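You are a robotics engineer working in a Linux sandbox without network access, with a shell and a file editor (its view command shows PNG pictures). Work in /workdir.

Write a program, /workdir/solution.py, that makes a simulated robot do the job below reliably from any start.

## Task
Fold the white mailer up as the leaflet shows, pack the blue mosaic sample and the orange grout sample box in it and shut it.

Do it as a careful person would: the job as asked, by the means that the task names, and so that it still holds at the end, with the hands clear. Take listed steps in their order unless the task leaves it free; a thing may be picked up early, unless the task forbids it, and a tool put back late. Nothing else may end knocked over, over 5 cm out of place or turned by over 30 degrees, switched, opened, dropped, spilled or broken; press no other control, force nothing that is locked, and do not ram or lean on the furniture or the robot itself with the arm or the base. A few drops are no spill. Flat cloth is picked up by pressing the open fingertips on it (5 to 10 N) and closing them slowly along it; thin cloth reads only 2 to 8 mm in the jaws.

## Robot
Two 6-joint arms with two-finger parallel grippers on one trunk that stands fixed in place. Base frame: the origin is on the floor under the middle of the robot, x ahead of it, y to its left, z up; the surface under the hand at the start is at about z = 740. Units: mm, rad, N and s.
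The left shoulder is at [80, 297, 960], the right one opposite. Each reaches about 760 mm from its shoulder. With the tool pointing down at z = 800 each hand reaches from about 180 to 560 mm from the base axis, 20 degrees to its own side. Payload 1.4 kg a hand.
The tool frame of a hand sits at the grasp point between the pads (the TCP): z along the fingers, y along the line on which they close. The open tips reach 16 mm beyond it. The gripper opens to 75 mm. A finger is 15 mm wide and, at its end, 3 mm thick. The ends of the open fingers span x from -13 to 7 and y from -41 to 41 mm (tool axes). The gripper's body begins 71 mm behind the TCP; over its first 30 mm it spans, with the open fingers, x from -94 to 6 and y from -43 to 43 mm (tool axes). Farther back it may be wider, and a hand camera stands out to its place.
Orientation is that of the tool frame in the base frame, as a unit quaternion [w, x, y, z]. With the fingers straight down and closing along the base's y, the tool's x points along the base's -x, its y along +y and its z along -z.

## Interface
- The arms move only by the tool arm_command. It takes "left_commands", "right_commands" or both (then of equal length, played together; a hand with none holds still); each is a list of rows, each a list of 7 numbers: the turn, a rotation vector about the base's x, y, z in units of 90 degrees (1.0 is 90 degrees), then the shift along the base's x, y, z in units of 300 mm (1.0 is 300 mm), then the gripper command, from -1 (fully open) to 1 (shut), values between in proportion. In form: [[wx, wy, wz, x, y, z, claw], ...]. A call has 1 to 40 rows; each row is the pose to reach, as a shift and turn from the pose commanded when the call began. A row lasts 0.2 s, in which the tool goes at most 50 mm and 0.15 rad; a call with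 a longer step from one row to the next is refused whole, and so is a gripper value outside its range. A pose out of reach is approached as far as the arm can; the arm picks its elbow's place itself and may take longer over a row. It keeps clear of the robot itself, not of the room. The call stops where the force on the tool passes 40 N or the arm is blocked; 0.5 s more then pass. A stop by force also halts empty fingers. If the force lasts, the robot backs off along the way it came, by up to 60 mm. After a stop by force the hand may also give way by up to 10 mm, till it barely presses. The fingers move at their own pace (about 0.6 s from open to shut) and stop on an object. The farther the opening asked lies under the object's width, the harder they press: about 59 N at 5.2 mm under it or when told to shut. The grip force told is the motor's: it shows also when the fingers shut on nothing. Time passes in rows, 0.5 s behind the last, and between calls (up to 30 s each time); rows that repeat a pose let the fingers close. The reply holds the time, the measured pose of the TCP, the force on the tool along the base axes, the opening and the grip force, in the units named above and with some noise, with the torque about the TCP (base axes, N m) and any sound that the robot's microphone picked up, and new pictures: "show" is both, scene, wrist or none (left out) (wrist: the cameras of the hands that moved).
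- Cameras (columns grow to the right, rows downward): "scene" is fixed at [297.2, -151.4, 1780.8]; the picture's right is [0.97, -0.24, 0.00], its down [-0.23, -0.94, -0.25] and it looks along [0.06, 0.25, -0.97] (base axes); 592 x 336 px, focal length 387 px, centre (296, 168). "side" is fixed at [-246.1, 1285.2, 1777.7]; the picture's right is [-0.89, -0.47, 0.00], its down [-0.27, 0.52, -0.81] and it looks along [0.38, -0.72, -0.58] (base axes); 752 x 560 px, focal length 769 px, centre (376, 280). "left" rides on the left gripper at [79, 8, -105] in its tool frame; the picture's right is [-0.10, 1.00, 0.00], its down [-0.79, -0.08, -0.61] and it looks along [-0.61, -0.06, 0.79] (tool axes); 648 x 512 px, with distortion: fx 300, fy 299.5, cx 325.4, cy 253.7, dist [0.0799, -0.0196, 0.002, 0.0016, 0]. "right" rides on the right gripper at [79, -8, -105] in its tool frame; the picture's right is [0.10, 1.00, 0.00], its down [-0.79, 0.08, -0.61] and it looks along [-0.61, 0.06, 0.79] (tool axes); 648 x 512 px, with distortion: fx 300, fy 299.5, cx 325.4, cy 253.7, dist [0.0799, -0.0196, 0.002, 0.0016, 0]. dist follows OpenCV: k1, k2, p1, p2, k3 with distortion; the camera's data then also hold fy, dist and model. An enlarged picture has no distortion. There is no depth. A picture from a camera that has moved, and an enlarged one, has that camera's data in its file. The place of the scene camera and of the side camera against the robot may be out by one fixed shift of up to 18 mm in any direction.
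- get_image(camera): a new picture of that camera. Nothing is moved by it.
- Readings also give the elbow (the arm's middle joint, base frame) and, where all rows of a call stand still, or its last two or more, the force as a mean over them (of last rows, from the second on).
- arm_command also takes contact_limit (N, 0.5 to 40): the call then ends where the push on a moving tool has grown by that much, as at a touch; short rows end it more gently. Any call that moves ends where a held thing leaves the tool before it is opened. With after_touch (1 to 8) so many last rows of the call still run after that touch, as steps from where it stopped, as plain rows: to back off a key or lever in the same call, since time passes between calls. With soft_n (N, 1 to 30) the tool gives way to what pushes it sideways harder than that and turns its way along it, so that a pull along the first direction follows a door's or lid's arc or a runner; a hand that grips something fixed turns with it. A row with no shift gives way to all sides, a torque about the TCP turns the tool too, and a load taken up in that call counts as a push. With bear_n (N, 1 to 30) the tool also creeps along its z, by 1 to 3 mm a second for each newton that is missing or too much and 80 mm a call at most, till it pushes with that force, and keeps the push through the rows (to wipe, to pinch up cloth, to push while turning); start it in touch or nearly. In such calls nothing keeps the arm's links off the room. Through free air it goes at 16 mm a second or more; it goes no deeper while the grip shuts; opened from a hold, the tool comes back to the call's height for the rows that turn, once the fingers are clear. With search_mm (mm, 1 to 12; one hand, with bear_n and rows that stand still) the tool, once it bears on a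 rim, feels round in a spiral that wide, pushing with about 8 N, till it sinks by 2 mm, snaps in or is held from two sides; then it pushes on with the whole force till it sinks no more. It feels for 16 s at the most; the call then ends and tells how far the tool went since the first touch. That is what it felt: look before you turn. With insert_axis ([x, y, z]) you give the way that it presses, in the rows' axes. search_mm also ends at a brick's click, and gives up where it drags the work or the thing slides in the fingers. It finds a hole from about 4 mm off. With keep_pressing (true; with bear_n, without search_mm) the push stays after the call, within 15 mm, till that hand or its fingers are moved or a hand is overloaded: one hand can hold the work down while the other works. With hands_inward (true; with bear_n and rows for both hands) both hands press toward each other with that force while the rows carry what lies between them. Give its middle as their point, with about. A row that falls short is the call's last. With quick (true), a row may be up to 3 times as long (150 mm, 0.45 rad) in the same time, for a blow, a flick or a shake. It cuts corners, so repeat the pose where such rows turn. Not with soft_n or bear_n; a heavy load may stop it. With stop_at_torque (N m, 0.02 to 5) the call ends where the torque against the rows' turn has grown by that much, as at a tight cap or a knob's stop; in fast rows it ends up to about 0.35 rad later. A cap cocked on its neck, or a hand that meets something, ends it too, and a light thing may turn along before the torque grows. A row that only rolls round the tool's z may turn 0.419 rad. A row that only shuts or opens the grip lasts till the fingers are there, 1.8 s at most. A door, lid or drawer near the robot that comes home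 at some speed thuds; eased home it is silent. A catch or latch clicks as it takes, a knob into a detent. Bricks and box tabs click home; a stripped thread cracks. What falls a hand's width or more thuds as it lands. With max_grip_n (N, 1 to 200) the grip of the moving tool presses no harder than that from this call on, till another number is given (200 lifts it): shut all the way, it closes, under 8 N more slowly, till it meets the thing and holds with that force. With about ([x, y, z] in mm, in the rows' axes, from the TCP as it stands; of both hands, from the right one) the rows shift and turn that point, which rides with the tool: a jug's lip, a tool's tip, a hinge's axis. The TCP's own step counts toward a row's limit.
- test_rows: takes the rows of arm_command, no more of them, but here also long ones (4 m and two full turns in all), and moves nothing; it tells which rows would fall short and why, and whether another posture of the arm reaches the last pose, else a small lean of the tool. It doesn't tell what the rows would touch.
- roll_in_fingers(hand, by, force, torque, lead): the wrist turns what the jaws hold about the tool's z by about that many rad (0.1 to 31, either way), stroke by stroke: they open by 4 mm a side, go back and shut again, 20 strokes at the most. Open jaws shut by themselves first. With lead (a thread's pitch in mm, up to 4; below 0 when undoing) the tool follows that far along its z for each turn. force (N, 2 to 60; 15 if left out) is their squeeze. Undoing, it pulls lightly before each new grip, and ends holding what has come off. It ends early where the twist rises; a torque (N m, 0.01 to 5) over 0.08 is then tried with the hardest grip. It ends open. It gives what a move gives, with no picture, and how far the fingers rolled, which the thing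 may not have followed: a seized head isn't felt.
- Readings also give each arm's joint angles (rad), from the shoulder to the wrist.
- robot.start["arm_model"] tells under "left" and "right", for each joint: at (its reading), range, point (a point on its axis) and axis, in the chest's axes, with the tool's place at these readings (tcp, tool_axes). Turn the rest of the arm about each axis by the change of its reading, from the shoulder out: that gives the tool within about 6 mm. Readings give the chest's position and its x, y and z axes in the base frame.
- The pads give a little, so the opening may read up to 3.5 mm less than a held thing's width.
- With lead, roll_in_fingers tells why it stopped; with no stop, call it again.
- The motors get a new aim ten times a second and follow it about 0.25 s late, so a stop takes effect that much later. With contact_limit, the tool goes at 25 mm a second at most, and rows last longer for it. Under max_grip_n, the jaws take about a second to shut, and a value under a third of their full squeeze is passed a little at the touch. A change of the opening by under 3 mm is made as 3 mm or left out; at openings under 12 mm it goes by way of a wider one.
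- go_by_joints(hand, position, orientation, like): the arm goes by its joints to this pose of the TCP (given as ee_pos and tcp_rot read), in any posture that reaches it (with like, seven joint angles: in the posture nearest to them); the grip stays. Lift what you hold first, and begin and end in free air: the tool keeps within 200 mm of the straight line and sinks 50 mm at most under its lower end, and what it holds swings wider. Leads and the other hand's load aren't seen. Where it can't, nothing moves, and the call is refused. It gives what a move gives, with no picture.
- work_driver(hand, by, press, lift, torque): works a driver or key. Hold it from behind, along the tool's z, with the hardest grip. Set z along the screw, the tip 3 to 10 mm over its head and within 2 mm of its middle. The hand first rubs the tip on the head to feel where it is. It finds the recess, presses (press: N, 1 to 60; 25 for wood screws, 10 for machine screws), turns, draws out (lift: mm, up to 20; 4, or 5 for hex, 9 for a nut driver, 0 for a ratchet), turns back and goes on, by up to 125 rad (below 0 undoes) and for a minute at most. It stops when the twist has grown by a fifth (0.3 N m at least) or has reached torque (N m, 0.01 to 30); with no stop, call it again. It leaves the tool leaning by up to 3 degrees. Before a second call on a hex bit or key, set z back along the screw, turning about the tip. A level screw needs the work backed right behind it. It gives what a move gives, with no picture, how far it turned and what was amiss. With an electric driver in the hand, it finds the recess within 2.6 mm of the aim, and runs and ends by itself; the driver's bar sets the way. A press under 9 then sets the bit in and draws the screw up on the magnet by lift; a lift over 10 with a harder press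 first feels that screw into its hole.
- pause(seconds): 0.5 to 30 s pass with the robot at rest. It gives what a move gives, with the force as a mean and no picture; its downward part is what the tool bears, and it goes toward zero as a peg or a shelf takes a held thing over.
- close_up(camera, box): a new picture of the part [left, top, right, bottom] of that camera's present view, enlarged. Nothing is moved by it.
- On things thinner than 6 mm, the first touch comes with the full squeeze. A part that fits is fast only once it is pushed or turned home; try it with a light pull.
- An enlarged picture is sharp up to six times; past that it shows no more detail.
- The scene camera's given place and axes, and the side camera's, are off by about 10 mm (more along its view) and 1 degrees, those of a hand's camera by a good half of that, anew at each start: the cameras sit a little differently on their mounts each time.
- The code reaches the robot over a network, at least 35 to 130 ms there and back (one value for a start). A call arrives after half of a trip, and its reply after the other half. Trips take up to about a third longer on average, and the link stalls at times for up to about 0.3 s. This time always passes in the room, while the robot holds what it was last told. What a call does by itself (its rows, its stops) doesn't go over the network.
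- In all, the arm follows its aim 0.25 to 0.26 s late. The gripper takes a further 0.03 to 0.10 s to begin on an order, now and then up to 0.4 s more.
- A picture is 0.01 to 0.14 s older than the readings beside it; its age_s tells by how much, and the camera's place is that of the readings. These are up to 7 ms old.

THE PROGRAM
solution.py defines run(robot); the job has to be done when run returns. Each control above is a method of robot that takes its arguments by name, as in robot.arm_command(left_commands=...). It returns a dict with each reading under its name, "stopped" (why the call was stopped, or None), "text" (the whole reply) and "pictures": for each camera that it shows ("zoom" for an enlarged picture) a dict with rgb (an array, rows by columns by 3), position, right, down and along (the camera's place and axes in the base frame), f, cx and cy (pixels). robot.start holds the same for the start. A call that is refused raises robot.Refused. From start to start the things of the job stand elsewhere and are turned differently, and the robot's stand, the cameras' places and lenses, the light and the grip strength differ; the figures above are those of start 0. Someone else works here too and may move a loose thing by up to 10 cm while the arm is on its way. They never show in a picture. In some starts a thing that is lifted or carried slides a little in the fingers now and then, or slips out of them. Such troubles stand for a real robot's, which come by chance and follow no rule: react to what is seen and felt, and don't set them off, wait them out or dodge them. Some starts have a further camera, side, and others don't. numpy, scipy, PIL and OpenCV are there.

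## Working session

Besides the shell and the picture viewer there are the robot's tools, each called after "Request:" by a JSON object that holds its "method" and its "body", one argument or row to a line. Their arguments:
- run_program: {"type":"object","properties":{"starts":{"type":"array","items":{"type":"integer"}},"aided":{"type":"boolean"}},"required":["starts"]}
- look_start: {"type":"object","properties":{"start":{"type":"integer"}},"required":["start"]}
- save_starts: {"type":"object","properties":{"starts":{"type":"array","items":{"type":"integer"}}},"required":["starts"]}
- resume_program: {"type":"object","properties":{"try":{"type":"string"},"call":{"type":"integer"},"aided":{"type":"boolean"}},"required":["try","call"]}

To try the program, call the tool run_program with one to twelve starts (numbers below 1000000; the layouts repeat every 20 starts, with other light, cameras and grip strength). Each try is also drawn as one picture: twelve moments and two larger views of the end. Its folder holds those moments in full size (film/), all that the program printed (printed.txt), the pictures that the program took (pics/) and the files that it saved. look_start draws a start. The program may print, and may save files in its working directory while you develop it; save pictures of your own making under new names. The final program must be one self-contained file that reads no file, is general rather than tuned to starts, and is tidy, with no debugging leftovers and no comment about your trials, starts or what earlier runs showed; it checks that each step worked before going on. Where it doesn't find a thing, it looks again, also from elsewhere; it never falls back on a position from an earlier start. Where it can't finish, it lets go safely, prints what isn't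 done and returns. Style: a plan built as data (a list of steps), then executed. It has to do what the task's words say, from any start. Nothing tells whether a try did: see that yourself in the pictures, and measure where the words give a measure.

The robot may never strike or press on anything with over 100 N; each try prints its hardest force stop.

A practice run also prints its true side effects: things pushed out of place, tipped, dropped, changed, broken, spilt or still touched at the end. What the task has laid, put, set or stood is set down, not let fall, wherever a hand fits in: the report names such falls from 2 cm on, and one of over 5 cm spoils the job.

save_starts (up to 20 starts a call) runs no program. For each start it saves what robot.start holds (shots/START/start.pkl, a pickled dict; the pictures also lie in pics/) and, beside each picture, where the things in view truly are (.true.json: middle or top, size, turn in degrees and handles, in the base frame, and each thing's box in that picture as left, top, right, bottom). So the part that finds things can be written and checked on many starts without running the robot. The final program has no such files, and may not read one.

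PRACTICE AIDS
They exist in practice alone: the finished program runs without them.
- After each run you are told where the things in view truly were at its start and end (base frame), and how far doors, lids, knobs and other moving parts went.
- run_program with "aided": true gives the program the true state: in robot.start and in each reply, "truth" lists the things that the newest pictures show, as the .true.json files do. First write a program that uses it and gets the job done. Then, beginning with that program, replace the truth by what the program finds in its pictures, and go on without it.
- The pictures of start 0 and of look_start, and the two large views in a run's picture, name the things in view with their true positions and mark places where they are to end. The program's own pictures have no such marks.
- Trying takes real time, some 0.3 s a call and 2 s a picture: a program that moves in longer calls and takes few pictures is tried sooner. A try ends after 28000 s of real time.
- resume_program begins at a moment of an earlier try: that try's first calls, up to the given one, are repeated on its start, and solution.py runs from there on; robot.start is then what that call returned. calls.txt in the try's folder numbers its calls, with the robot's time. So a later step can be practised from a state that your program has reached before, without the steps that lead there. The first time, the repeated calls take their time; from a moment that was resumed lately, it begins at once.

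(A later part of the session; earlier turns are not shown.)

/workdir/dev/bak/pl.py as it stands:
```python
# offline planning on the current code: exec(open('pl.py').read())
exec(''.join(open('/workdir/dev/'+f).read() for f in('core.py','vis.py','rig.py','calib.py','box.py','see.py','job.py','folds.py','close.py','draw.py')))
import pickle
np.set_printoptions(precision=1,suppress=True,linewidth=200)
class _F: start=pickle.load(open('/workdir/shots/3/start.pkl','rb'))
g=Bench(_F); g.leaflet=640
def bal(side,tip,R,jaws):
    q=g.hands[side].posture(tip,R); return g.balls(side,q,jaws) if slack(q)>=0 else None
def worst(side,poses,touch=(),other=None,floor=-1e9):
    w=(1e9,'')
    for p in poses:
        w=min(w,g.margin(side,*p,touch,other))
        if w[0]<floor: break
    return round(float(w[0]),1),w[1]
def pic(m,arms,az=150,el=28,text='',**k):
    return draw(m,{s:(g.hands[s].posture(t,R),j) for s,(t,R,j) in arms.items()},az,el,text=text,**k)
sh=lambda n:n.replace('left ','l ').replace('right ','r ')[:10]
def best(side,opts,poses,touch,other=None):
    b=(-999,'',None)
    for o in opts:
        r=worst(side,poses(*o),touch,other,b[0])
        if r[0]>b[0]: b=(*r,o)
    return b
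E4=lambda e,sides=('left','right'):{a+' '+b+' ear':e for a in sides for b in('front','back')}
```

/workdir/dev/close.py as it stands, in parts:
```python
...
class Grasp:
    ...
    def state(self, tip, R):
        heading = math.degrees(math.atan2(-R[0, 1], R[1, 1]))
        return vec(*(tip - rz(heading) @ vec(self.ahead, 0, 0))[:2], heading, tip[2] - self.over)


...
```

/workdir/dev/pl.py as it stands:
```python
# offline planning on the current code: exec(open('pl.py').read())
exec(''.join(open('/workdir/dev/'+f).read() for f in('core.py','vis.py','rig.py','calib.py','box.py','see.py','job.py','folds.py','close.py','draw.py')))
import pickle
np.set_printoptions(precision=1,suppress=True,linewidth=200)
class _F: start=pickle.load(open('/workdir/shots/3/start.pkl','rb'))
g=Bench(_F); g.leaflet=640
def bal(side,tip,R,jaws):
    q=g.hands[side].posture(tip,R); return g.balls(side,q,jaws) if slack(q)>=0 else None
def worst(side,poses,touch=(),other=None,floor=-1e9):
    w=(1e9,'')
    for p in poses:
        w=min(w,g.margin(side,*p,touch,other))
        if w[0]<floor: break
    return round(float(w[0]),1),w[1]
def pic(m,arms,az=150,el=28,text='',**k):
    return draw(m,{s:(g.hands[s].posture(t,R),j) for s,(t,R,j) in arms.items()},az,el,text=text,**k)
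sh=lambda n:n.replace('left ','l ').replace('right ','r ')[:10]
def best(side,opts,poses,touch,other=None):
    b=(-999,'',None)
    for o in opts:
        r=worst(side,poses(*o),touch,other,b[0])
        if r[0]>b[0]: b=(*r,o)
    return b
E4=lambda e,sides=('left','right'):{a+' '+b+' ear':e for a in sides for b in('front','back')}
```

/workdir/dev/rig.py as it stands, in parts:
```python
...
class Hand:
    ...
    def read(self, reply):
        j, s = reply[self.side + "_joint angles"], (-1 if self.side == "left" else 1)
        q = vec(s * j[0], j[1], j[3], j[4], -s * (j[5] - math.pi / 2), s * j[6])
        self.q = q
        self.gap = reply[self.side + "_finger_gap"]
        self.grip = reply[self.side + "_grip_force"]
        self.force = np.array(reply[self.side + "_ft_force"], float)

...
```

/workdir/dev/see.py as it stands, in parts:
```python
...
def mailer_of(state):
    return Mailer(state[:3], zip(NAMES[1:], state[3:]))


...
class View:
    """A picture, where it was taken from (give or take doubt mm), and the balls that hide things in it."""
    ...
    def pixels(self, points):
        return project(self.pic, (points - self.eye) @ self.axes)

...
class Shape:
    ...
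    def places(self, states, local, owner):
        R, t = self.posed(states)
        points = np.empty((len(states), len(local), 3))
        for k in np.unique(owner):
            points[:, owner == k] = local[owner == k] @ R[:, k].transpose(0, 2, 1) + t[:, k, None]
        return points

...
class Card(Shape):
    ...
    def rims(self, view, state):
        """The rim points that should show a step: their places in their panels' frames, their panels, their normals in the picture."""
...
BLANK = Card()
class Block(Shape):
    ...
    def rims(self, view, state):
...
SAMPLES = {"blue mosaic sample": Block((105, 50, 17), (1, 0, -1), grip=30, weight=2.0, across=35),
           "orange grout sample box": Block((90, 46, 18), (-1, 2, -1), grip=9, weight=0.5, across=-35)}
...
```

```bash
cd /workdir/runs; grep -v "choose\|   T \|press \|pinned" 075_start3/out.txt | sed 's/  */ /g' | cut -c1-170
```

```text
STEP 0 find the flat mailer call 0
BIAS [1.1 4. 1. ]
57 t=75 look 1 264/270 [397.5 148.2 0. ] err [-0.5 -0.9 -0. ] dbt 1.8 
misfit 0.56 0.75 {'scene': (array([ 13.2, 4.9, -21. ]), array([-0.4, -0.4, 1.6]))} leaflet 719
STEP 1 find the samples call 57
60 spot blue 110/127 [ 449.8 -178.7 -81.3 740. ] err [ 3.8 1.5 0.7 -11.5] 0
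63 spot oran 84/92 [ 538.1 -167.7 93.7 746.2] err [ 3.3 1.8 0.7 -5.8] 0
STEP 2 lift a back ear call 63
67 t=96 look 2 328/340 [398.8 149.9 0. ] err [ 0.7 0.9 -0. ] dbt 1.0 
84 squeeze l tip [ 92. 129.6 2.2] err [-0.3 -2.5 -0.8] rot [-0.1 0.2 -0.1] F [ -0. -2.3 -24.2] gap 61.6 grip 11.6
85 rolled l tip [ 92.3 122.7 23.1] err [ 0.2 -1.7 2.3] rot [0. 0.1 0. ] F [ 1.1 -4.9 -17.9] gap 59.8 grip 1.3
90 t=126 look 2 244/262 [399. 152.3 0.1] err [0.9 2.3 0. ] dbt 1.0 LBE=16(17)~1
STEP 3 raise the back wall call 90
93 t=130 look 2 343/370 [398.4 150.5 0.1] err [0.4 0.5 0.1] dbt 1.0 
104 edge grip l tip [ 95.9 126.5 3.9] err [-0.6 -0.5 -0.2] rot [-0.1 -0.1 0. ] F [-0.5 -0.3 -2.7] gap 55.2 grip 47.1
109 raised l tip [151.8 218.8 29. ] err [-1.2 3.5 -1. ] rot [0.1 0.1 1. ] F [-3.2 0.6 1.9] gap 55.2 grip 46.9
110 t=153 look 1 187/194 [443.9 260.5 -12.7] err [-1.1 -0.4 0.3] dbt 2.1 B=59(59)~1
STEP 4 crease the back wall call 110
116 wing grip r tip [ 116.2 -104.9 89.7] err [-1. 1.1 -0. ] rot [-0.1 -0. -0. ] F [ 0.1 -0.6 1. ] gap 1.9 grip 59.4
121 t=173 look 1 183/193 [439. 262.2 -12.8] err [-0. -0.6 0.2] dbt 2.1 B=56(54)~1
136 back r tip [ 69. -105.1 104.6] err [ 1.6 -0.2 0.8] rot [ 0. -0.6 -0.2] F [-1. -2.2 -4.1] gap 1.9 grip 58.7
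141 t=207 look 2 285/353 [435.5 264.8 -10.7] err [0.5 0.1 0.2] dbt 1.9 B=88(87)~1 L=-3(-2)~1 LBE=-12(?)
STEP 5 lift a front ear call 141
145 t=216 look 2 324/380 [436.1 266.9 -10.7] err [1.1 2.1 0.3] dbt 1.0 
158 squeeze l tip [-90.6 130. 2.5] err [ 0.7 -0.3 -0.9] rot [ 0.2 -0.1 0.2] F [ -0.3 -2.6 -20.3] gap 61.0 grip 8.8
159 rolled l tip [-91.2 122.7 21.4] err [ 0.1 -2.1 0.5] rot [-0.2 0.5 -0.9] F [ 0.3 -4.1 -18.3] gap 59.4 grip 0.2
164 t=243 look 2 256/289 [435.3 266.9 -10.8] err [1.3 2.2 0.1] dbt 1.1 LFE=21(17)~2
STEP 6 raise the front wall call 164
167 t=247 look 2 293/328 [433.5 268. -10.9] err [-0.5 3.3 0. ] dbt 1.0 LFE=21(17)
179 edge grip l tip [-97. 125.9 3.9] err [-0.5 -1.1 -0.4] rot [-0.1 0.2 -0. ] F [ 0.2 0.9 -1. ] gap 54.7 grip 46.0
183 raised l tip [-151.4 48.1 30.4] err [ 0.6 -1.1 3.8] rot [-0. 0.5 0.2] F [1.1 1.1 0.8] gap 54.7 grip 45.8
184 t=269 look 1 212/230 [403.9 234.5 11.5] err [ 0.3 0.4 -0.5] dbt 2.1 F=43(43)~1
STEP 7 hold the front wall upright call 184
190 face grip r tip [-84. -65.6 37.7] err [ 6.2 2.4 11.4] rot [ 1.2 -2.3 -0. ] F [-1.2 -0.6 -1.2] gap 2.6 grip 58.6
193 taken 41 shift -21.5 r tip [-106.1 -67.6 35.5] err [-0.6 -2. -2.2] rot [-0.7 -0.1 0.2] F [-2.6 -2.2 -1.7] gap 2.4 grip 59.3
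200 t=296 look 2 217/244 [400.3 229.6 -0.9] err [-1.4 2.5 0.1] dbt 1.1 LFE=15(14)
STEP 8 fold the left back ear in call 200
218 t=320 look 2 305/345 [402.4 225.9 -1.6] err [-0.3 1.8 0.4] dbt 1.0 B=78(?)~1 LBE=88(87)~0
STEP 9 fold the left front ear in call 218
236 t=342 look 2 288/340 [401.3 225.6 -1.5] err [-1.4 1.5 0.5] dbt 1.0 LFE=91(92)~1
STEP 10 stand the back wall upright call 236
242 stood l tip [ 31.6 101.2 60.3] err [-1.4 -0.4 1.4] rot [-0.6 0.3 -0.1] F [-0.6 0.1 -2.8] gap 0.0 grip 0.9
247 t=354 look 2 244/295 [402.3 226.6 -1.4] err [0.5 2.4 0.6] dbt 1.0 B=88(88)~1
STEP 11 fold and lock the left side call 247
271 closed l tip [-5.4 96. 22.8] err [ 2.6 -5.5 1.8] rot [-2.6 -0.8 -0.1] F [ 1.8 1.9 -4.6] gap 21.0 grip 14.0
TEXT 284 ['heard: click, click']
STEP 12 hold the left side call 289
294 holds l tip [-5. 99.6 25. ] err [0. 0. 0.] rot [0. 0. 0.] F [-1.5 -0.6 3.5] gap 8.6 grip 59.2
STEP 13 turn the right ears to the right hand call 295
300 t=421 look 1 178/236 [394.2 252.1 -2.1] err [-1. 0.1 -0.1] dbt 1.9 LT=88(93) LI=92(87)
STEP 14 fold the right back ear in call 300
318 t=446 look 2 230/362 [394.8 251.2 -1.4] err [-0.4 -0.8 0.6] dbt 1.0 LT=88(93) LI=92(87) RBE=91(91)~0
STEP 15 fold the right front ear in call 318
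336 t=470 look 2 168/232 [395.3 252.7 -1.5] err [0.1 1.7 0.5] dbt 1.2 LT=88(93) LI=92(87) RFE=91(91)~3
STEP 16 turn the right side to the right hand call 336
340 t=480 look 1 186/235 [399.9 234.7 16.9] err [ 0.4 0.6 -0.1] dbt 1.9 LT=88(93) LI=92(87)
STEP 17 fold and lock the right side call 340
361 closed r tip [ -5.2 -90.8 21.6] err [ 2.8 10.7 0.6] rot [ 3.2 -0.4 0.1] F [-1.1 -1.8 2.5] gap 22.1 grip 15.4
TEXT 365 ['heard: click, click']
STEP 18 let go of the right side call 379
STEP 19 slide the mailer to the samples call 382
389 t=545 look 1 134/163 [365.4 95.3 14.4] err [ 0.4 -0.1 0.4] dbt 1.8 LT=88(94) LI=92(87) RT=88(94) RI=92(85)
STEP 20 let go of the left side call 389
STEP 21 pack the blue mosaic sample call 392
395 spot blue 69/78 [ 446. -176.4 -81.7 748.8] err [ 0. 3.7 0.2 -2.7] 0
404 sample grip r tip [ 11.3 -290.3 16.1] err [1.8 0.9 0.8] rot [ 0. -0.4 0.1] F [-0.3 0.1 -2.2] gap 49.8 grip 30.3
407 t=572 look 1 109/134 [365.3 95.7 14.2] err [0.3 0.3 0.2] dbt 1.9 LT=88(92) RT=88(94) RI=92(85)
409 spot blue 39/62 [366.3 133.2 14. 814.8] err [11.9 3. -0. -4.7] 1
409 over the box {'ahead': np.float64(-14.325697484958594), 'over': np.float64(12.1004890037334), 'lean': -25} r tip [-4.1 34.8 86.9] err [-0.1 -0.2 2.4] rot [ 0.5 -0.4 -
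419 set down r tip [-14.2 33. 11.6] err [-3.9 -2. -3. ] rot [-0.4 0.5 -0. ] F [ 0.9 0. -1.9] gap 49.8 grip 30.3
422 spot blue 43/51 [361.9 129.4 14.1 730.2] err [ 16.4 4.3 0.1 -12.3] 0
424 t=588 look 2 140/200 [366.7 95.1 14.5] err [ 2.6 0.6 -0.5] dbt 1.0 LT=88(92) LI=92(87) RT=88(94) RI=92(85)
STEP 22 pack the orange grout sample box call 424
426 spot oran 65/68 [ 535.8 -169.4 93.2 752.1] err [1. 0.2 0.1 0.1] 0
432 sample grip r tip [ 94.4 -306.1 16.8] err [-1.7 0.1 -1.9] rot [ 0. 0.4 -0.2] F [-0.3 0. 1.2] gap 45.4 grip 9.5
435 t=608 look 1 108/137 [364.8 95.1 14.7] err [ 0.8 0.7 -0.4] dbt 2.0 LT=88(92) RT=88(94) RI=92(85)
437 spot oran 40/42 [380.7 60.1 14.7 820.5] err [ 5.1 -1.6 -0.3 -0.5] 0
437 over the box {'ahead': np.float64(-10.372426994733361), 'over': np.float64(6.5), 'lean': -25} r tip [ -3.9 -38.1 85.5] err [ 0.1 -3.1 1. ] rot [0.3 0.4 0.3] F [-0.1 -
444 set down r tip [ -7.5 -35.2 8. ] err [-1.2 -0.2 -1. ] rot [-0.2 0.2 0. ] F [ 1. 0.3 -3.5] gap 45.4 grip 9.7
447 spot oran 44/50 [373.2 59.6 14.5 746.3] err [ 0.6 -2. 0.5 3.3] 0
449 t=621 look 2 133/190 [367.2 93.4 14.9] err [ 3.1 -1. -0.2] dbt 1.0 LT=88(92) LI=92(87) RT=88(94) RI=92(85)
STEP 23 hold the left side call 449
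453 t=633 look 2 172/249 [366.4 96.5 14.7] err [ 2.3 2.1 -0.4] dbt 1.0 LT=88(92) LI=92(87) RT=88(94) RI=92(85)
456 holds l tip [-5.7 99.6 31.4] err [0. 0. 0.] rot [0. 0. 0.] F [-1.1 0.5 4.9] gap 8.6 grip 59.1
STEP 24 bring the tuck flap within reach call 457
461 t=644 look 1 137/171 [397.3 211.5 9.5] err [1.3 1.5 0.5] dbt 1.9 LT=88(92) LI=92(88) RT=88(94) RI=92(85)
STEP 25 fold the tuck flap call 461
467 flap grip r tip [ 64.4 -74.8 218.3] err [-0.4 -1.8 -6.2] rot [-0.5 0.6 -0.3] F [0.2 0.4 0.2] gap 1.9 grip 59.0
TEXT 469 ['the left forearm leant on something, up to 14 N']
470 flap r tip [ 73.4 -79.1 174.6] err [ 4.9 -6.1 4.4] rot [ 0.4 -1.8 -1.4] F [-1. -0.4 -6.8] gap 2.1 grip 58.7
477 t=675 look 2 222/292 [393.8 207.8 8.2] err [-0.3 0.9 0.1] dbt 1.2 L=-1(-1)~1 Fl=75(76)~1 LT=88(92) LI=92(88) RT=88(94)
STEP 26 bring the wings within reach call 477
482 t=689 look 1 127/158 [375.7 101.6 6. ] err [ 0.8 -0. -0. ] dbt 1.9 LT=88(92) LI=92(88) RT=88(94) RI=92(85)
STEP 27 steady the lid from the right call 482
TEXT 488 ['the left forearm leant on something, up to 12 N']
488 flap grip r tip [ 30.6 -65.5 198.2] err [-1.3 0.5 -0.5] rot [-0.8 -1.1 0.5] F [ 3.3 3.3 -1.4] gap 2.1 grip 58.7
TEXT 489 ['the left forearm leant on something, up to 12 N']
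STEP 28 let go of the left side call 489
TEXT 490 ['the left forearm leant on something, up to 11 N']
TEXT 491 ['the left forearm leant on something, up to 9 N']
STEP 29 fold the left wing call 492
505 wing l tip [ 64.8 63.1 137.4] err [6.7 7.1 0.9] rot [0.1 0. 1.8] F [-1.8 -8.1 -2.1] gap 19.8 grip 2.4
510 t=730 look 2 192/231 [379.4 100.1 5. ] err [-0.6 1.4 -0.1] dbt 1.0 Fl=73(76) LW=1(1)~1 LI=92(88) RT=88(94) RI=92(86)
fold the left wing: the left wing does not stay in
514 t=737 look 1 111/141 [381. 99. 5.] err [ 1. 0.3 -0.1] dbt 2.3 L=2(-2) Fl=73(76) RT=88(94) RI=92(86)
527 wing l tip [ 60.8 56.6 137. ] err [0.9 0.6 0.4] rot [ 0.1 -0.2 -0.3] F [ 2.2 -2.9 -0.4] gap 18.9 grip 0.2
532 t=762 look 2 201/244 [380.2 100.1 4.9] err [ 0.2 1.4 -0.1] dbt 1.1 LW=95(94)~1 LI=92(88) RT=88(94) RI=92(86)
STEP 30 steady the lid from the left call 532
538 flap grip l tip [ 35.4 65.7 199.7] err [-0.1 -0.3 0. ] rot [ 0.5 -1.1 -0.1] F [-1. 1.2 -0.3] gap 2.1 grip 58.7
STEP 31 fold the right wing call 542
555 wing r tip [ 60.6 -56. 137.1] err [ 1. -1.1 0.3] rot [ 0. -0.1 -0.3] F [ 0.4 1.3 -1.2] gap 19.0 grip 0.5
560 t=806 look 2 230/281 [379.5 98.8 4.1] err [-0.5 0.1 0.1] dbt 1.1 LI=92(88) RW=97(96)~1 RT=88(94) RI=92(86)
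STEP 32 let go of the lid call 560
STEP 33 hold the mailer down call 564
567 t=817 look 2 196/252 [379.9 99.3 4.2] err [-0.1 0.6 0.2] dbt 1.1 LI=92(88) RT=88(94)
569 pin l tip [ 0. 103.9 65.9] err [ 0. 3.9 -1.1] rot [ 1.7 -0. -0. ] F [ 0.4 -3. -21. ] gap 0.0 grip 45.4
STEP 34 lead the wings in call 569
583 t=840 look 2 102/144 [380.4 99.7 4.2] err [0.5 1. 0.1] dbt 1.6 L=23(24)~1 LI=92(88) RT=88(94)
STEP 35 tuck the flap in and shut the lid call 583
607 t=874 look 2 122/148 [376.9 106.1 3.7] err [-3.1 7.4 -0.3] dbt 1.4 L=87(83)~1 Fl=86(96) LI=92(88) RT=88(94)
END 36 t=886 cpu 31
```

View /workdir/runs/075_start3/film.png

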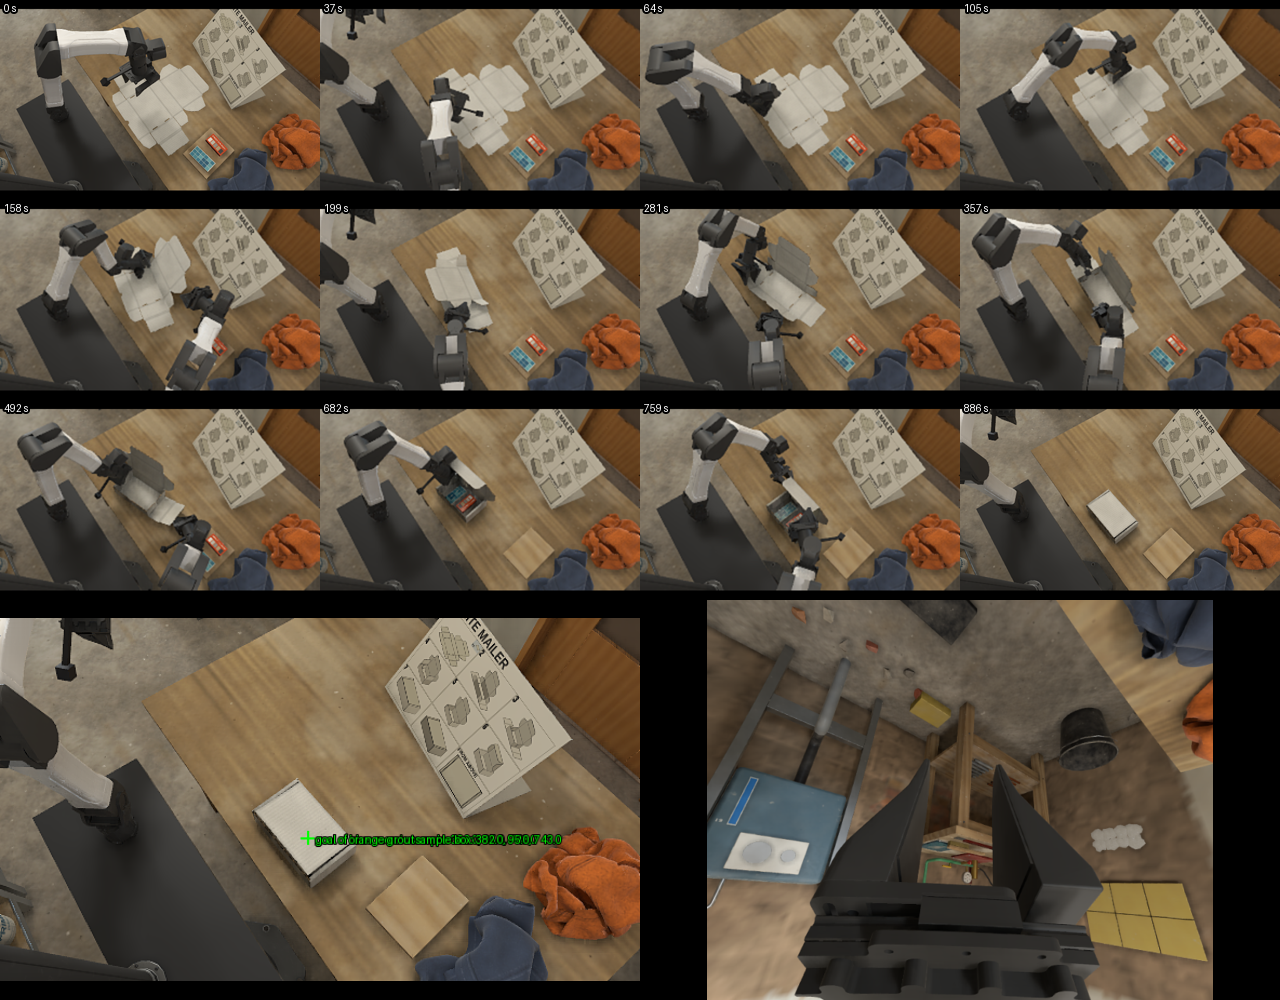

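```bash
cd /workdir/runs; tail -4 075_start3/out.txt | cut -c1-200; for s in 4 19; do echo == $s; grep -v "choose\|pinned\|squeeze\|rolled\|raised\|grip . tip\|back r" 075_start$s/out.txt | sed 's/  */ /g; s/[LR][TI]=[0-9]*([0-9]*)//g; s/rot \[[^]]*\]//' | cut -c1-150 | awk -v s=$s '{ if ($1=="STEP") k=$2; if (k<=1 || (s==4 && k>=10) || (s==19 && k>=21) || $0 ~ /: the|TEXT/) print }' | head -75; done
```

```text
   choose right 33 ('lid', (-45,))
607 t=874 look 2 122/148 [376.9 106.1   3.7] err [-3.1  7.4 -0.3] dbt 1.4 L=87(83)~1 Fl=86(96) LI=92(88) RT=88(94)
612    T end (array([ 3.1, -7.4,  0.3]), 0) 
END 36 t=886 cpu 31
== 4
STEP 0 find the flat mailer call 0
BIAS [2.2 4.5 0.7]
58 t=75 look 2 408/519 [268.1 254.1 -30.3] err [-0.1 0.6 -0. ] dbt 1.4 
misfit 0.73 0.72 {'scene': (array([-10.3, 2.1, -16.7]), array([-0.7, 0. , 0.7])), 'side': (array([-10.9, 13.4, -13.3]), array([0.3, 0.4, 1.7]))} leafl
STEP 1 find the samples call 58
62 spot blue 109/136 [ 250.8 -139. -81. 742.8] err [-2.9 -1.2 0.3 -8.7] 0
66 spot oran 104/107 [ 344.2 -129. -85.9 752.1] err [ 1.5 -1.3 0.5 0.1] 0
STEP 10 stand the back wall upright call 244
249 stood l tip [33.9 97.8 62.3] err [ 0.9 -2.2 3.3]  F [-3. 1. -0.1] gap 0.0 grip 34.1
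250 T stood (array([-1.2, -2.6, -0.7]), 0) B=92.1 LBE=95.7
255 t=351 look 3 340/398 [404.7 226.6 -0.5] err [1.2 2.6 0.8] dbt 0.9 B=86(85)~1
STEP 11 fold and lock the left side call 255
262 T under (array([ 1. , -7.1, -1.2]), 9) LO=2.6 RO=2.3 RT=6.3
279 closed l tip [-5. 94.6 23. ] err [ 3. -6.9 2. ]  F [ 2.5 1.4 -6.2] gap 21.2 grip 16.3
280 T closed (array([-0.7, -3.2, -1. ]), 0) LI=86.2 LO=90.5 LT=80.1 RO=0.6 RT=1.2
283 press 0 l tip [ 5.6 96.5 18.5] err [-10.4 -1.7 -8. ]  F [-0.4 -0.1 2.7] gap 16.0 grip 0.3
284 T (array([-0.7, -3.2, -1. ]), 0) LBE=89.6 LFE=89.6 LI=106.7 LT=69.6
286 press 9 l tip [ 8. 98.6 17.9] err [-8. 1.3 0.4]  F [ 9.3 -0.8 -16. ] gap 13.0 grip 4.4
287 T (array([ 0.3, -3.2, -2. ]), 0) 
288 press 14 l tip [ 7. 98.7 15.9] err [-9. 0.2 -1.6]  F [ 6.3 -0.6 -15.7] gap 12.8 grip 3.8
289 T (array([ 0.3, -3.2, -2. ]), 0) 
290 press 19 l tip [ 7.1 100.3 15.4] err [-8.9 1.6 -2.1]  F [ 7.4 -1.1 -20.9] gap 12.8 grip 3.8
291 T (array([ 0.3, -3.2, -2. ]), 0) 
TEXT 292 ['stopped in row 3 (left hand): the force on the tool passed its limit at 45 N (the readings are from after the stop); the commanded pose is 
fold and lock the left side: the arm was stopped: stopped in row 3 (left hand): the force on the tool passed its limit at 45 N (the readings are from 
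297 t=402 look 2 330/403 [412.9 227.7 -1. ] err [0.4 1.5 0.3] dbt 1.5 
TEXT 299 ['stopped in row 5 (left hand): the force on the tool passed its limit at 45 N (the readings are from after the stop); the commanded pose is 
fold and lock the left side: the arm was stopped: stopped in row 5 (left hand): the force on the tool passed its limit at 45 N (the readings are from 
304 t=412 look 2 302/409 [417.1 227.3 -1.4] err [0.6 1.1 0.9] dbt 1.5 
311 press 0 l tip [15.4 99.7 21.6] err [-0.6 -1.4 -4.9]  F [-4.1 0.1 3.3] gap 15.2 grip 0.1
312 T (array([ 9.4, -6. , -2.9]), 0) LBE=93.6 LFE=93.6 LI=98.7 LO=21.4 LT=80.3
314 press 9 l tip [16.4 97.4 18.2] err [ 0.4 -0.9 0.7]  F [ 2.5 -0.1 -11.9] gap 3.0 grip 8.6
315 T (array([10.4, -7. , -2.9]), 0) B=86.6 LBE=90.1 LFE=89.8 LI=102.7 LO=15.3 LT=76.2
316 press 14 l tip [16.2 99.4 17.4] err [ 0.2 2. -0.1]  F [ -0.2 -0. -11.7] gap 2.8 grip 7.6
317 T (array([10.4, -7. , -2.9]), 0) 
318 press 19 l tip [15.4 99.6 15.9] err [-0.6 0.1 -1.6]  F [ -3.3 -0. -10.5] gap 2.8 grip 7.7
319 T (array([ 9.4, -7. , -2.9]), 0) B=88.8 LO=17.8
320 press 18 l tip [14.1 91.6 13.9] err [-1.9 -8. -1. ]  F [ -1.9 0.7 -10.9] gap 15.5 grip 0.0
321 T (array([ 9.4, -7. , -2.9]), 0) B=85.6 LO=22.5
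322 press 23 l tip [11.6 95.8 11.4] err [-4.4 4.2 -3.5]  F [ -3. -0.7 -12.3] gap 16.0 grip 0.2
323 T (array([ 9.4, -7. , -2.9]), 0) LFE=88.5 LO=20.1
324 press 27 l tip [13.5 96.4 11.7] err [-2.5 0.5 -3.1]  F [ -6.1 -0.3 -10. ] gap 15.8 grip 0.1
325 T (array([ 9.4, -7. , -2.9]), 0) LO=22.3
326 press 31 l tip [12.5 95.8 10.9] err [-3.5 -0.6 -3.9]  F [ -5.5 -0.1 -10.9] gap 15.8 grip 0.1
327 T (array([ 9.4, -7. , -2.9]), 0) 
328 press 2 l tip [14.1 92. 13.8] err [-1.9 -3.8 -2.1]  F [-2.3 0.3 0.6] gap 15.8 grip 0.1
329 T (array([10.4, -7. , -2.9]), 0) 
331 press 0 l tip [20.5 97.6 25.3] err [ 4.5 1.2 -1.2]  F [-5.4 0.3 4. ] gap 16.0 grip 0.1
332 T (array([10.4, -6. , -2.9]), 0) LO=25.8
334 press 9 l tip [ 21.4 100.4 16.3] err [ 5.4 2.6 -1.2]  F [-0.8 -0. -8.1] gap 3.0 grip 4.7
335 T (array([11.4, -7. , -2.9]), 0) B=87.4 LBE=88.4 LO=30.4
336 press 14 l tip [21.6 99. 16. ] err [ 5.6 -1.4 -1.5]  F [-6.4 0.6 -4.4] gap 3.0 grip 3.6
337 T (array([11.4, -7. , -2.9]), 0) 
338 press 19 l tip [ 20.6 100. 15.5] err [ 4.6 1. -2. ]  F [ -3.6 0.2 -11. ] gap 3.0 grip 4.4
339 T (array([11.4, -7. , -2.9]), 0) 
340 press 18 l tip [20.4 94.4 15. ] err [ 4.4 -5.5 0.5]  F [-6.2 1.7 -6.1] gap 15.5 grip 0.0
341 T (array([11.4, -7. , -2.9]), 0) B=84.5
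342 press 23 l tip [18.8 97. 14.3] err [ 2.8 2.5 -0.2]  F [ -3.5 -0. -12.3] gap 16.0 grip 0.0
343 T (array([11.4, -7. , -2.9]), 0) LO=25.2
344 press 27 l tip [19.4 96.5 14.4] err [ 3.4 -0.5 -0. ]  F [-7.2 0.1 -8.4] gap 16.0 grip 0.1
345 T (array([11.4, -7. , -2.9]), 0) 
346 press 31 l tip [19. 96.3 13.6] err [ 3. -0.2 -0.9]  F [-6.7 0.1 -9.7] gap 16.0 grip 0.0
347 T (array([11.4, -7. , -2.9]), 0) 
348 press 2 l tip [21.1 92.8 15.9] err [ 5.1 -3.5 0.5]  F [-4.7 0.7 2.7] gap 16.0 grip 0.1
349 T (array([11.4, -7. , -2.9]), 0) 
351 press 0 l tip [18.8 95.1 25.1] err [ 2.8 1. -1.4]  F [-3.1 -0.1 1.2] gap 16.0 grip 0.0
352 T (array([11.4, -6. , -2.9]), 0) 
354 press 9 l tip [23.8 99.3 22.2] err [7.8 3. 4.7]  F [ 0.8 -0.3 -9.6] gap 2.8 grip 8.1
355 T (array([13.4, -9. , -3.9]), 0) LBE=85.8 LI=108.2 LO=15.2 LT=73.7
356 press 14 l tip [24.3 99.6 22.3] err [8.3 0.4 4.8]  F [-4.4 0.1 -7.3] gap 2.5 grip 7.7
357 T (array([13.4, -9. , -3.9]), 0) 
358 press 19 l tip [ 23.4 100.6 20.8] err [7.4 0.9 3.3]  F [ -4.2 0.1 -10.2] gap 2.8 grip 8.9
359 T (array([13.4, -9. , -3.9]), 0) LO=22.8
360 press 18 l tip [16.1 99.8 13.7] err [ 0.1 -0.7 -6.1]  F [-5.8 0.6 -6.4] gap 15.8 grip 0.1
361 T (array([13.4, -8. , -2.9]), 0) LO=9.8 LT=75.6
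== 19
STEP 0 find the flat mailer call 0
BIAS [-8.8 2.9 0.1]
58 t=77 look 2 256/271 [336.8 186.4 -7. ] err [-0.4 1.4 -0.1] dbt 1.5 
misfit 0.72 0.70 {'scene': (array([-10.9, -3.1, -8.9]), array([0.2, 0. , 0.7])), 'side': (array([-16. , 3.3, -3.1]), array([0.2, 0.1, 0.6]))} leaflet 
STEP 1 find the samples call 58
62 spot blue 70/71 [ 391. -153.2 89.4 750.8] err [-0.6 -1.2 0.3 -0.7] 0
66 spot oran 89/94 [ 302.4 -152.4 84.3 749.8] err [ 0.8 -5.3 0.2 -2.2] 0
TEXT 284 ['heard: click, click']
TEXT 379 ['heard: click, click']
STEP 21 pack the blue mosaic sample call 408
411 spot blue 76/78 [ 391. -150.2 89.1 750.6] err [-0.7 1.7 0. -0.9] 0
421 t=576 look 2 7/8 [365.3 93. 14. ] err [-0. 0. -0.1] dbt 2.7 
pack the blue mosaic sample: the mailer is not seen
425 t=582 look 3 105/134 [366.9 94.2 13.9] err [ 1.6 1.2 -0.2] dbt 1.1 
429 t=589 look 2 6/8 [365.9 93.3 14.2] err [0.6 0.3 0.2] dbt 2.7 
pack the blue mosaic sample: the mailer is not seen
433 t=593 look 3 105/158 [364.5 92.6 13.4] err [-0.8 -0.3 -0.7] dbt 1.1 
437 t=598 look 2 6/8 [364.7 92.5 13.6] err [-0.6 -0.5 -0.5] dbt 2.7 
pack the blue mosaic sample: the mailer is not seen
441 t=606 look 3 115/185 [363.5 90.8 12.8] err [-1.8 -2.1 -1.2] dbt 1.1 
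445 t=614 look 2 5/14 [364.1 91.2 13.1] err [-1.2 -1.8 -1. ] dbt 2.7 
pack the blue mosaic sample: the mailer is not seen
FAILED 21
Traceback (most recent call last):
 File "solution.py", line 2269, in run
 g.save()
 ~~~~~~^^
 File "solution.py", line 2248, in save
 pickle.dump(d,open('state_%02d.pkl'%s.k,'wb'))
 ~~~~~~~~~~~^^^^^^^^^^^^^^^^^^^^^^^^^^^^^^^^^^^
_pickle.PicklingError: Can't pickle <class '<run_path>.Grasp'>: import of module '<run_path>' failed
```

```bash
cd /workdir/runs; for s in 3 19; do echo == $s; grep -A200 "STEP 11" 075_start$s/out.txt | grep -B1 -A0 "press \|closed\|click\|   T  " | grep -v "^--\|choose\|STEP" | sed 's/  */ /g; s/rot \[[^]]*\]//; s/(array([^)]*), 0)//; s/ tip//' | awk '{ if ($2=="T") printf " | %s", substr($0,index($0,"T")+1); else printf "\n%s", $0 }' | cut -c1-150 | head -22; done; cat > ../dev/sv.py <<'E'
# sv.py files... : overlay of saved look/spot pickles -> /tmp/m.png
exec(open('/workdir/dev/pl.py').read())
import sys
def load(f):
    d=pickle.load(open(f,'rb')); d['V']=[View({**p,'rgb':cv2.imdecode(p['rgb'],1)},e,a,b,w) for p,e,a,b,w in d['views']]; return d
def overlay(v,shape,state,size=400):
    local,owner,n=shape.rims(v,state); uv=v.pixels(shape.places(state[None],local,owner)[0])
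    c=(uv.min(0)+uv.max(0))/2 if len(uv) else v.size/2; r=max(60,np.ptp(uv,axis=0).max()*0.7) if len(uv) else 200; k=size/2/r
    im=cv2.warpAffine(v.pic['rgb'],np.array([[k,0,size/2-k*(c[0]-.5)],[0,k,size/2-k*(c[1]-.5)]]),(size,size),flags=cv2.INTER_CUBIC)
    for p in (uv-c)*k+size/2: cv2.circle(im,(int(p[0]),int(p[1])),1,(255,0,255),-1)
    return im
if __name__=='__main__' and len(sys.argv)>1:
    ims=[]
    for f in sys.argv[1:]:
        d=load(f); sh=SAMPLES[d['name']] if 'name' in d else BLANK
        if 'name' in d: sh.screen=mailer_of(d['mailer'])
        ims+=[overlay(v,sh,d['state']) for v in d['V']]
    ims+=[ims[0]*0]*(-len(ims)%3); cv2.imwrite('/tmp/m.png',np.vstack([np.hstack(ims[i:i+3]) for i in range(0,len(ims),3)])[...,::-1])
E
python3 ../dev/sv.py 075_start3/spot_{060,395,409,422,437}.pkl 075_start19/spot_411.pkl
```

```text
== 3
 |  under (array([ 2.7, -8.6, -0.9]), 7) LO=3.4 RO=2.2 RT=3.8
271 closed l [-5.4 96. 22.8] err [ 2.6 -5.5 1.8]  F [ 1.8 1.9 -4.6] gap 21.0 grip 14.0 |  closed  LBE=90.0 LFE=90.1 LI=86.6 LO=90.4 LT=79.9 RO=0.6 RT=
275 press 0 l [13.6 99.6 23.7] err [-2.4 0.2 -2.8]  F [-0.2 -0.3 1.2] gap 15.0 grip 0.0 |   LI=106.4 LT=69.7
278 press 9 l [17.2 99.7 22.4] err [1.2 0.1 4.9]  F [ 5.8 0.1 -12.9] gap 8.6 grip 34.9 |   LI=102.0 LT=78.3
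280 press 14 l [18.1 99.8 23.3] err [2.1 0.1 5.8]  F [ 7.9 0.2 -19. ] gap 8.6 grip 34.8 |   
282 press 19 l [17.1 99.7 21.2] err [ 1.1 -0. 3.7]  F [ 6.4 0.1 -20.8] gap 8.6 grip 35.5 |   
TEXT 284 ['heard: click, click']
284 press 18 l [11. 98.7 15.2] err [-5. -1. -5.]  F [-1.1 0.1 -9.3] gap 15.7 grip 0.0 |   LI=86.2 LT=93.1
286 press 23 l [ 8.3 98.8 14.2] err [-7.7 0.1 -6. ]  F [-3.1 -0.3 -7.3] gap 15.8 grip 0.3 |  (array([ 1.4, -2.3, -1.5]), 1) 
288 press 2 l [ 9.2 97.7 15. ] err [-6.8 -1.1 -6.2]  F [-1.9 -0.2 3. ] gap 15.7 grip 0.1 |    |  under (array([-0.4, 2.3, 0. ]), 12) 
361 closed r [ -5.2 -90.8 21.6] err [ 2.8 10.7 0.6]  F [-1.1 -1.8 2.5] gap 22.1 grip 15.4 |  closed  RI=84.4 RO=90.4 RT=81.4
TEXT 365 ['heard: click, click']
365 press 0 r [ 12.4 -96.7 24.8] err [-3.6 2.3 -1.7]  F [-0.2 -0.4 1.7] gap 14.7 grip 0.0 |   RI=98.9
368 press 9 r [ 14.8 -97.2 26.7] err [-1.2 -0.2 9.2]  F [ 3.2 0.8 -10. ] gap 8.8 grip 34.8 |   
370 press 14 r [ 14.2 -96.3 25.8] err [-1.8 0.9 8.3]  F [ 5.4 1.1 -16.9] gap 8.8 grip 35.2 |   
372 press 19 r [ 15.5 -96.6 27.4] err [-0.5 -0.2 9.9]  F [ 5. 0.9 -20.2] gap 8.8 grip 34.2 |   
374 press 18 r [ 11. -96.8 18.5] err [-5. -0.3 -7.9]  F [ 2.2 -0.2 -14.4] gap 15.8 grip 0.1 |   RI=85.4 RT=93.9
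376 press 23 r [ 10.1 -96.8 17.2] err [-5.9 0. -9.2]  F [ 1.9 -0.8 -17.1] gap 15.7 grip 0.2 |   
378 press 2 r [ 10.7 -98.2 16.6] err [ -5.3 -1.4 -10.8]  F [-0.4 -0.8 1.1] gap 15.8 grip 0.1 |   
== 19
 |  under (array([-1.3, -3.1, -0.5]), 9) RO=2.3 RT=6.1
277 closed l [-6.7 94.1 21. ] err [ 1.3 -7.4 0. ]  F [ 0.7 1.5 -2.3] gap 20.7 grip 11.8 |  closed  LBE=90.7 LI=90.8 LO=90.4 LT=77.2 RO=0.4 RT=1.2
281 press 0 l [13.8 98.6 24.5] err [-2.2 -1.6 -2. ]  F [-1.1 0. 1.6] gap 15.0 grip 0.1 |   LI=109.2 LT=69.4
TEXT 284 ['heard: click, click']
284 press 9 l [17.4 98.2 20.9] err [ 1.4 -0.2 3.4]  F [ 3.6 -0.2 -10.6] gap 9.7 grip 1.5 |   B=87.7 LI=97.9 LT=82.5
286 press 14 l [ 17.3 100.1 20. ] err [1.3 1.8 2.5]  F [ 2.4 -0.7 -13.5] gap 9.5 grip 4.8 |   LI=94.0 LT=86.4
288 press 19 l [ 16.8 100.6 18.2] err [0.8 0.5 0.7]  F [ 0.2 -0.3 -14.3] gap 9.4 grip 3.9 |   
290 press 18 l [16.9 96.9 19.1] err [ 0.9 -3.7 1.9]  F [-2.5 0.5 -8.3] gap 16.1 grip 0.0 |   LI=90.4 LT=89.0
292 press 23 l [14.6 97.1 16.5] err [-1.4 0.2 -0.7]  F [ 1.7 -0.2 -15.9] gap 16.2 grip 0.0 |   
294 press 2 l [15.7 95.5 19.1] err [-0.3 -1.6 0.9]  F [-1.1 0.1 0.2] gap 16.4 grip 0.0 |    |  under (array([-1.1, 2.5, -0.1]), 13) 
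376 closed r [ 2.9 -92.5 27.4] err [4.9 9. 6.4]  F [-0.2 -0.9 -0.1] gap 23.7 grip 16.0 |  closed  RBE=90.0 RI=71.0 RO=90.4 RT=90.8
TEXT 379 ['heard: click, click']
380 press 0 r [ 15.4 -99.9 26.8] err [-0.6 -1. 0.3]  F [-0.8 -0.1 1.6] gap 15.0 grip 0.1 |   RI=98.5 RT=80.7
383 press 9 r [ 16.1 -96.5 25.4] err [0.1 2.8 7.9]  F [ 2.2 0.2 -8.5] gap 9.5 grip 6.9 |   
385 press 14 r [ 14.6 -94.1 17.8] err [-1.4 2.4 0.3]  F [ 0.8 -0.4 -11.1] gap 9.4 grip 6.6 |   
387 press 19 r [ 14.6 -93. 17.7] err [-1.4 1.1 0.2]  F [ 1. -0.4 -15.1] gap 9.4 grip 6.5 |   RI=95.4 RT=85.0
389 press 18 r [ 14.1 -92.1 16.1] err [-1.9 0.8 -0.5]  F [ 0. -1.1 -11.3] gap 16.2 grip 0.1 |   RI=89.0 RT=90.4
391 press 23 r [ 11.9 -90.1 14.5] err [-4.1 2. -2.2]  F [ -0.7 -1.5 -14.5] gap 16.2 grip 0.0 |   
393 press 2 r [ 15. -95. 17.6] err [-1. -4.9 -0. ]  F [-1.3 -0.1 0.1] gap 16.4 grip 0.0 |   Traceback (most recent call last):
  File "/workdir/runs/../dev/sv.py", line 2, in <module>
    exec(open('/workdir/dev/pl.py').read())
    ~~~~^^^^^^^^^^^^^^^^^^^^^^^^^^^^^^^^^^^
  File "<string>", line 6, in <module>
NameError: name 'Bench' is not defined. Did you mean: 'wrench'?
```

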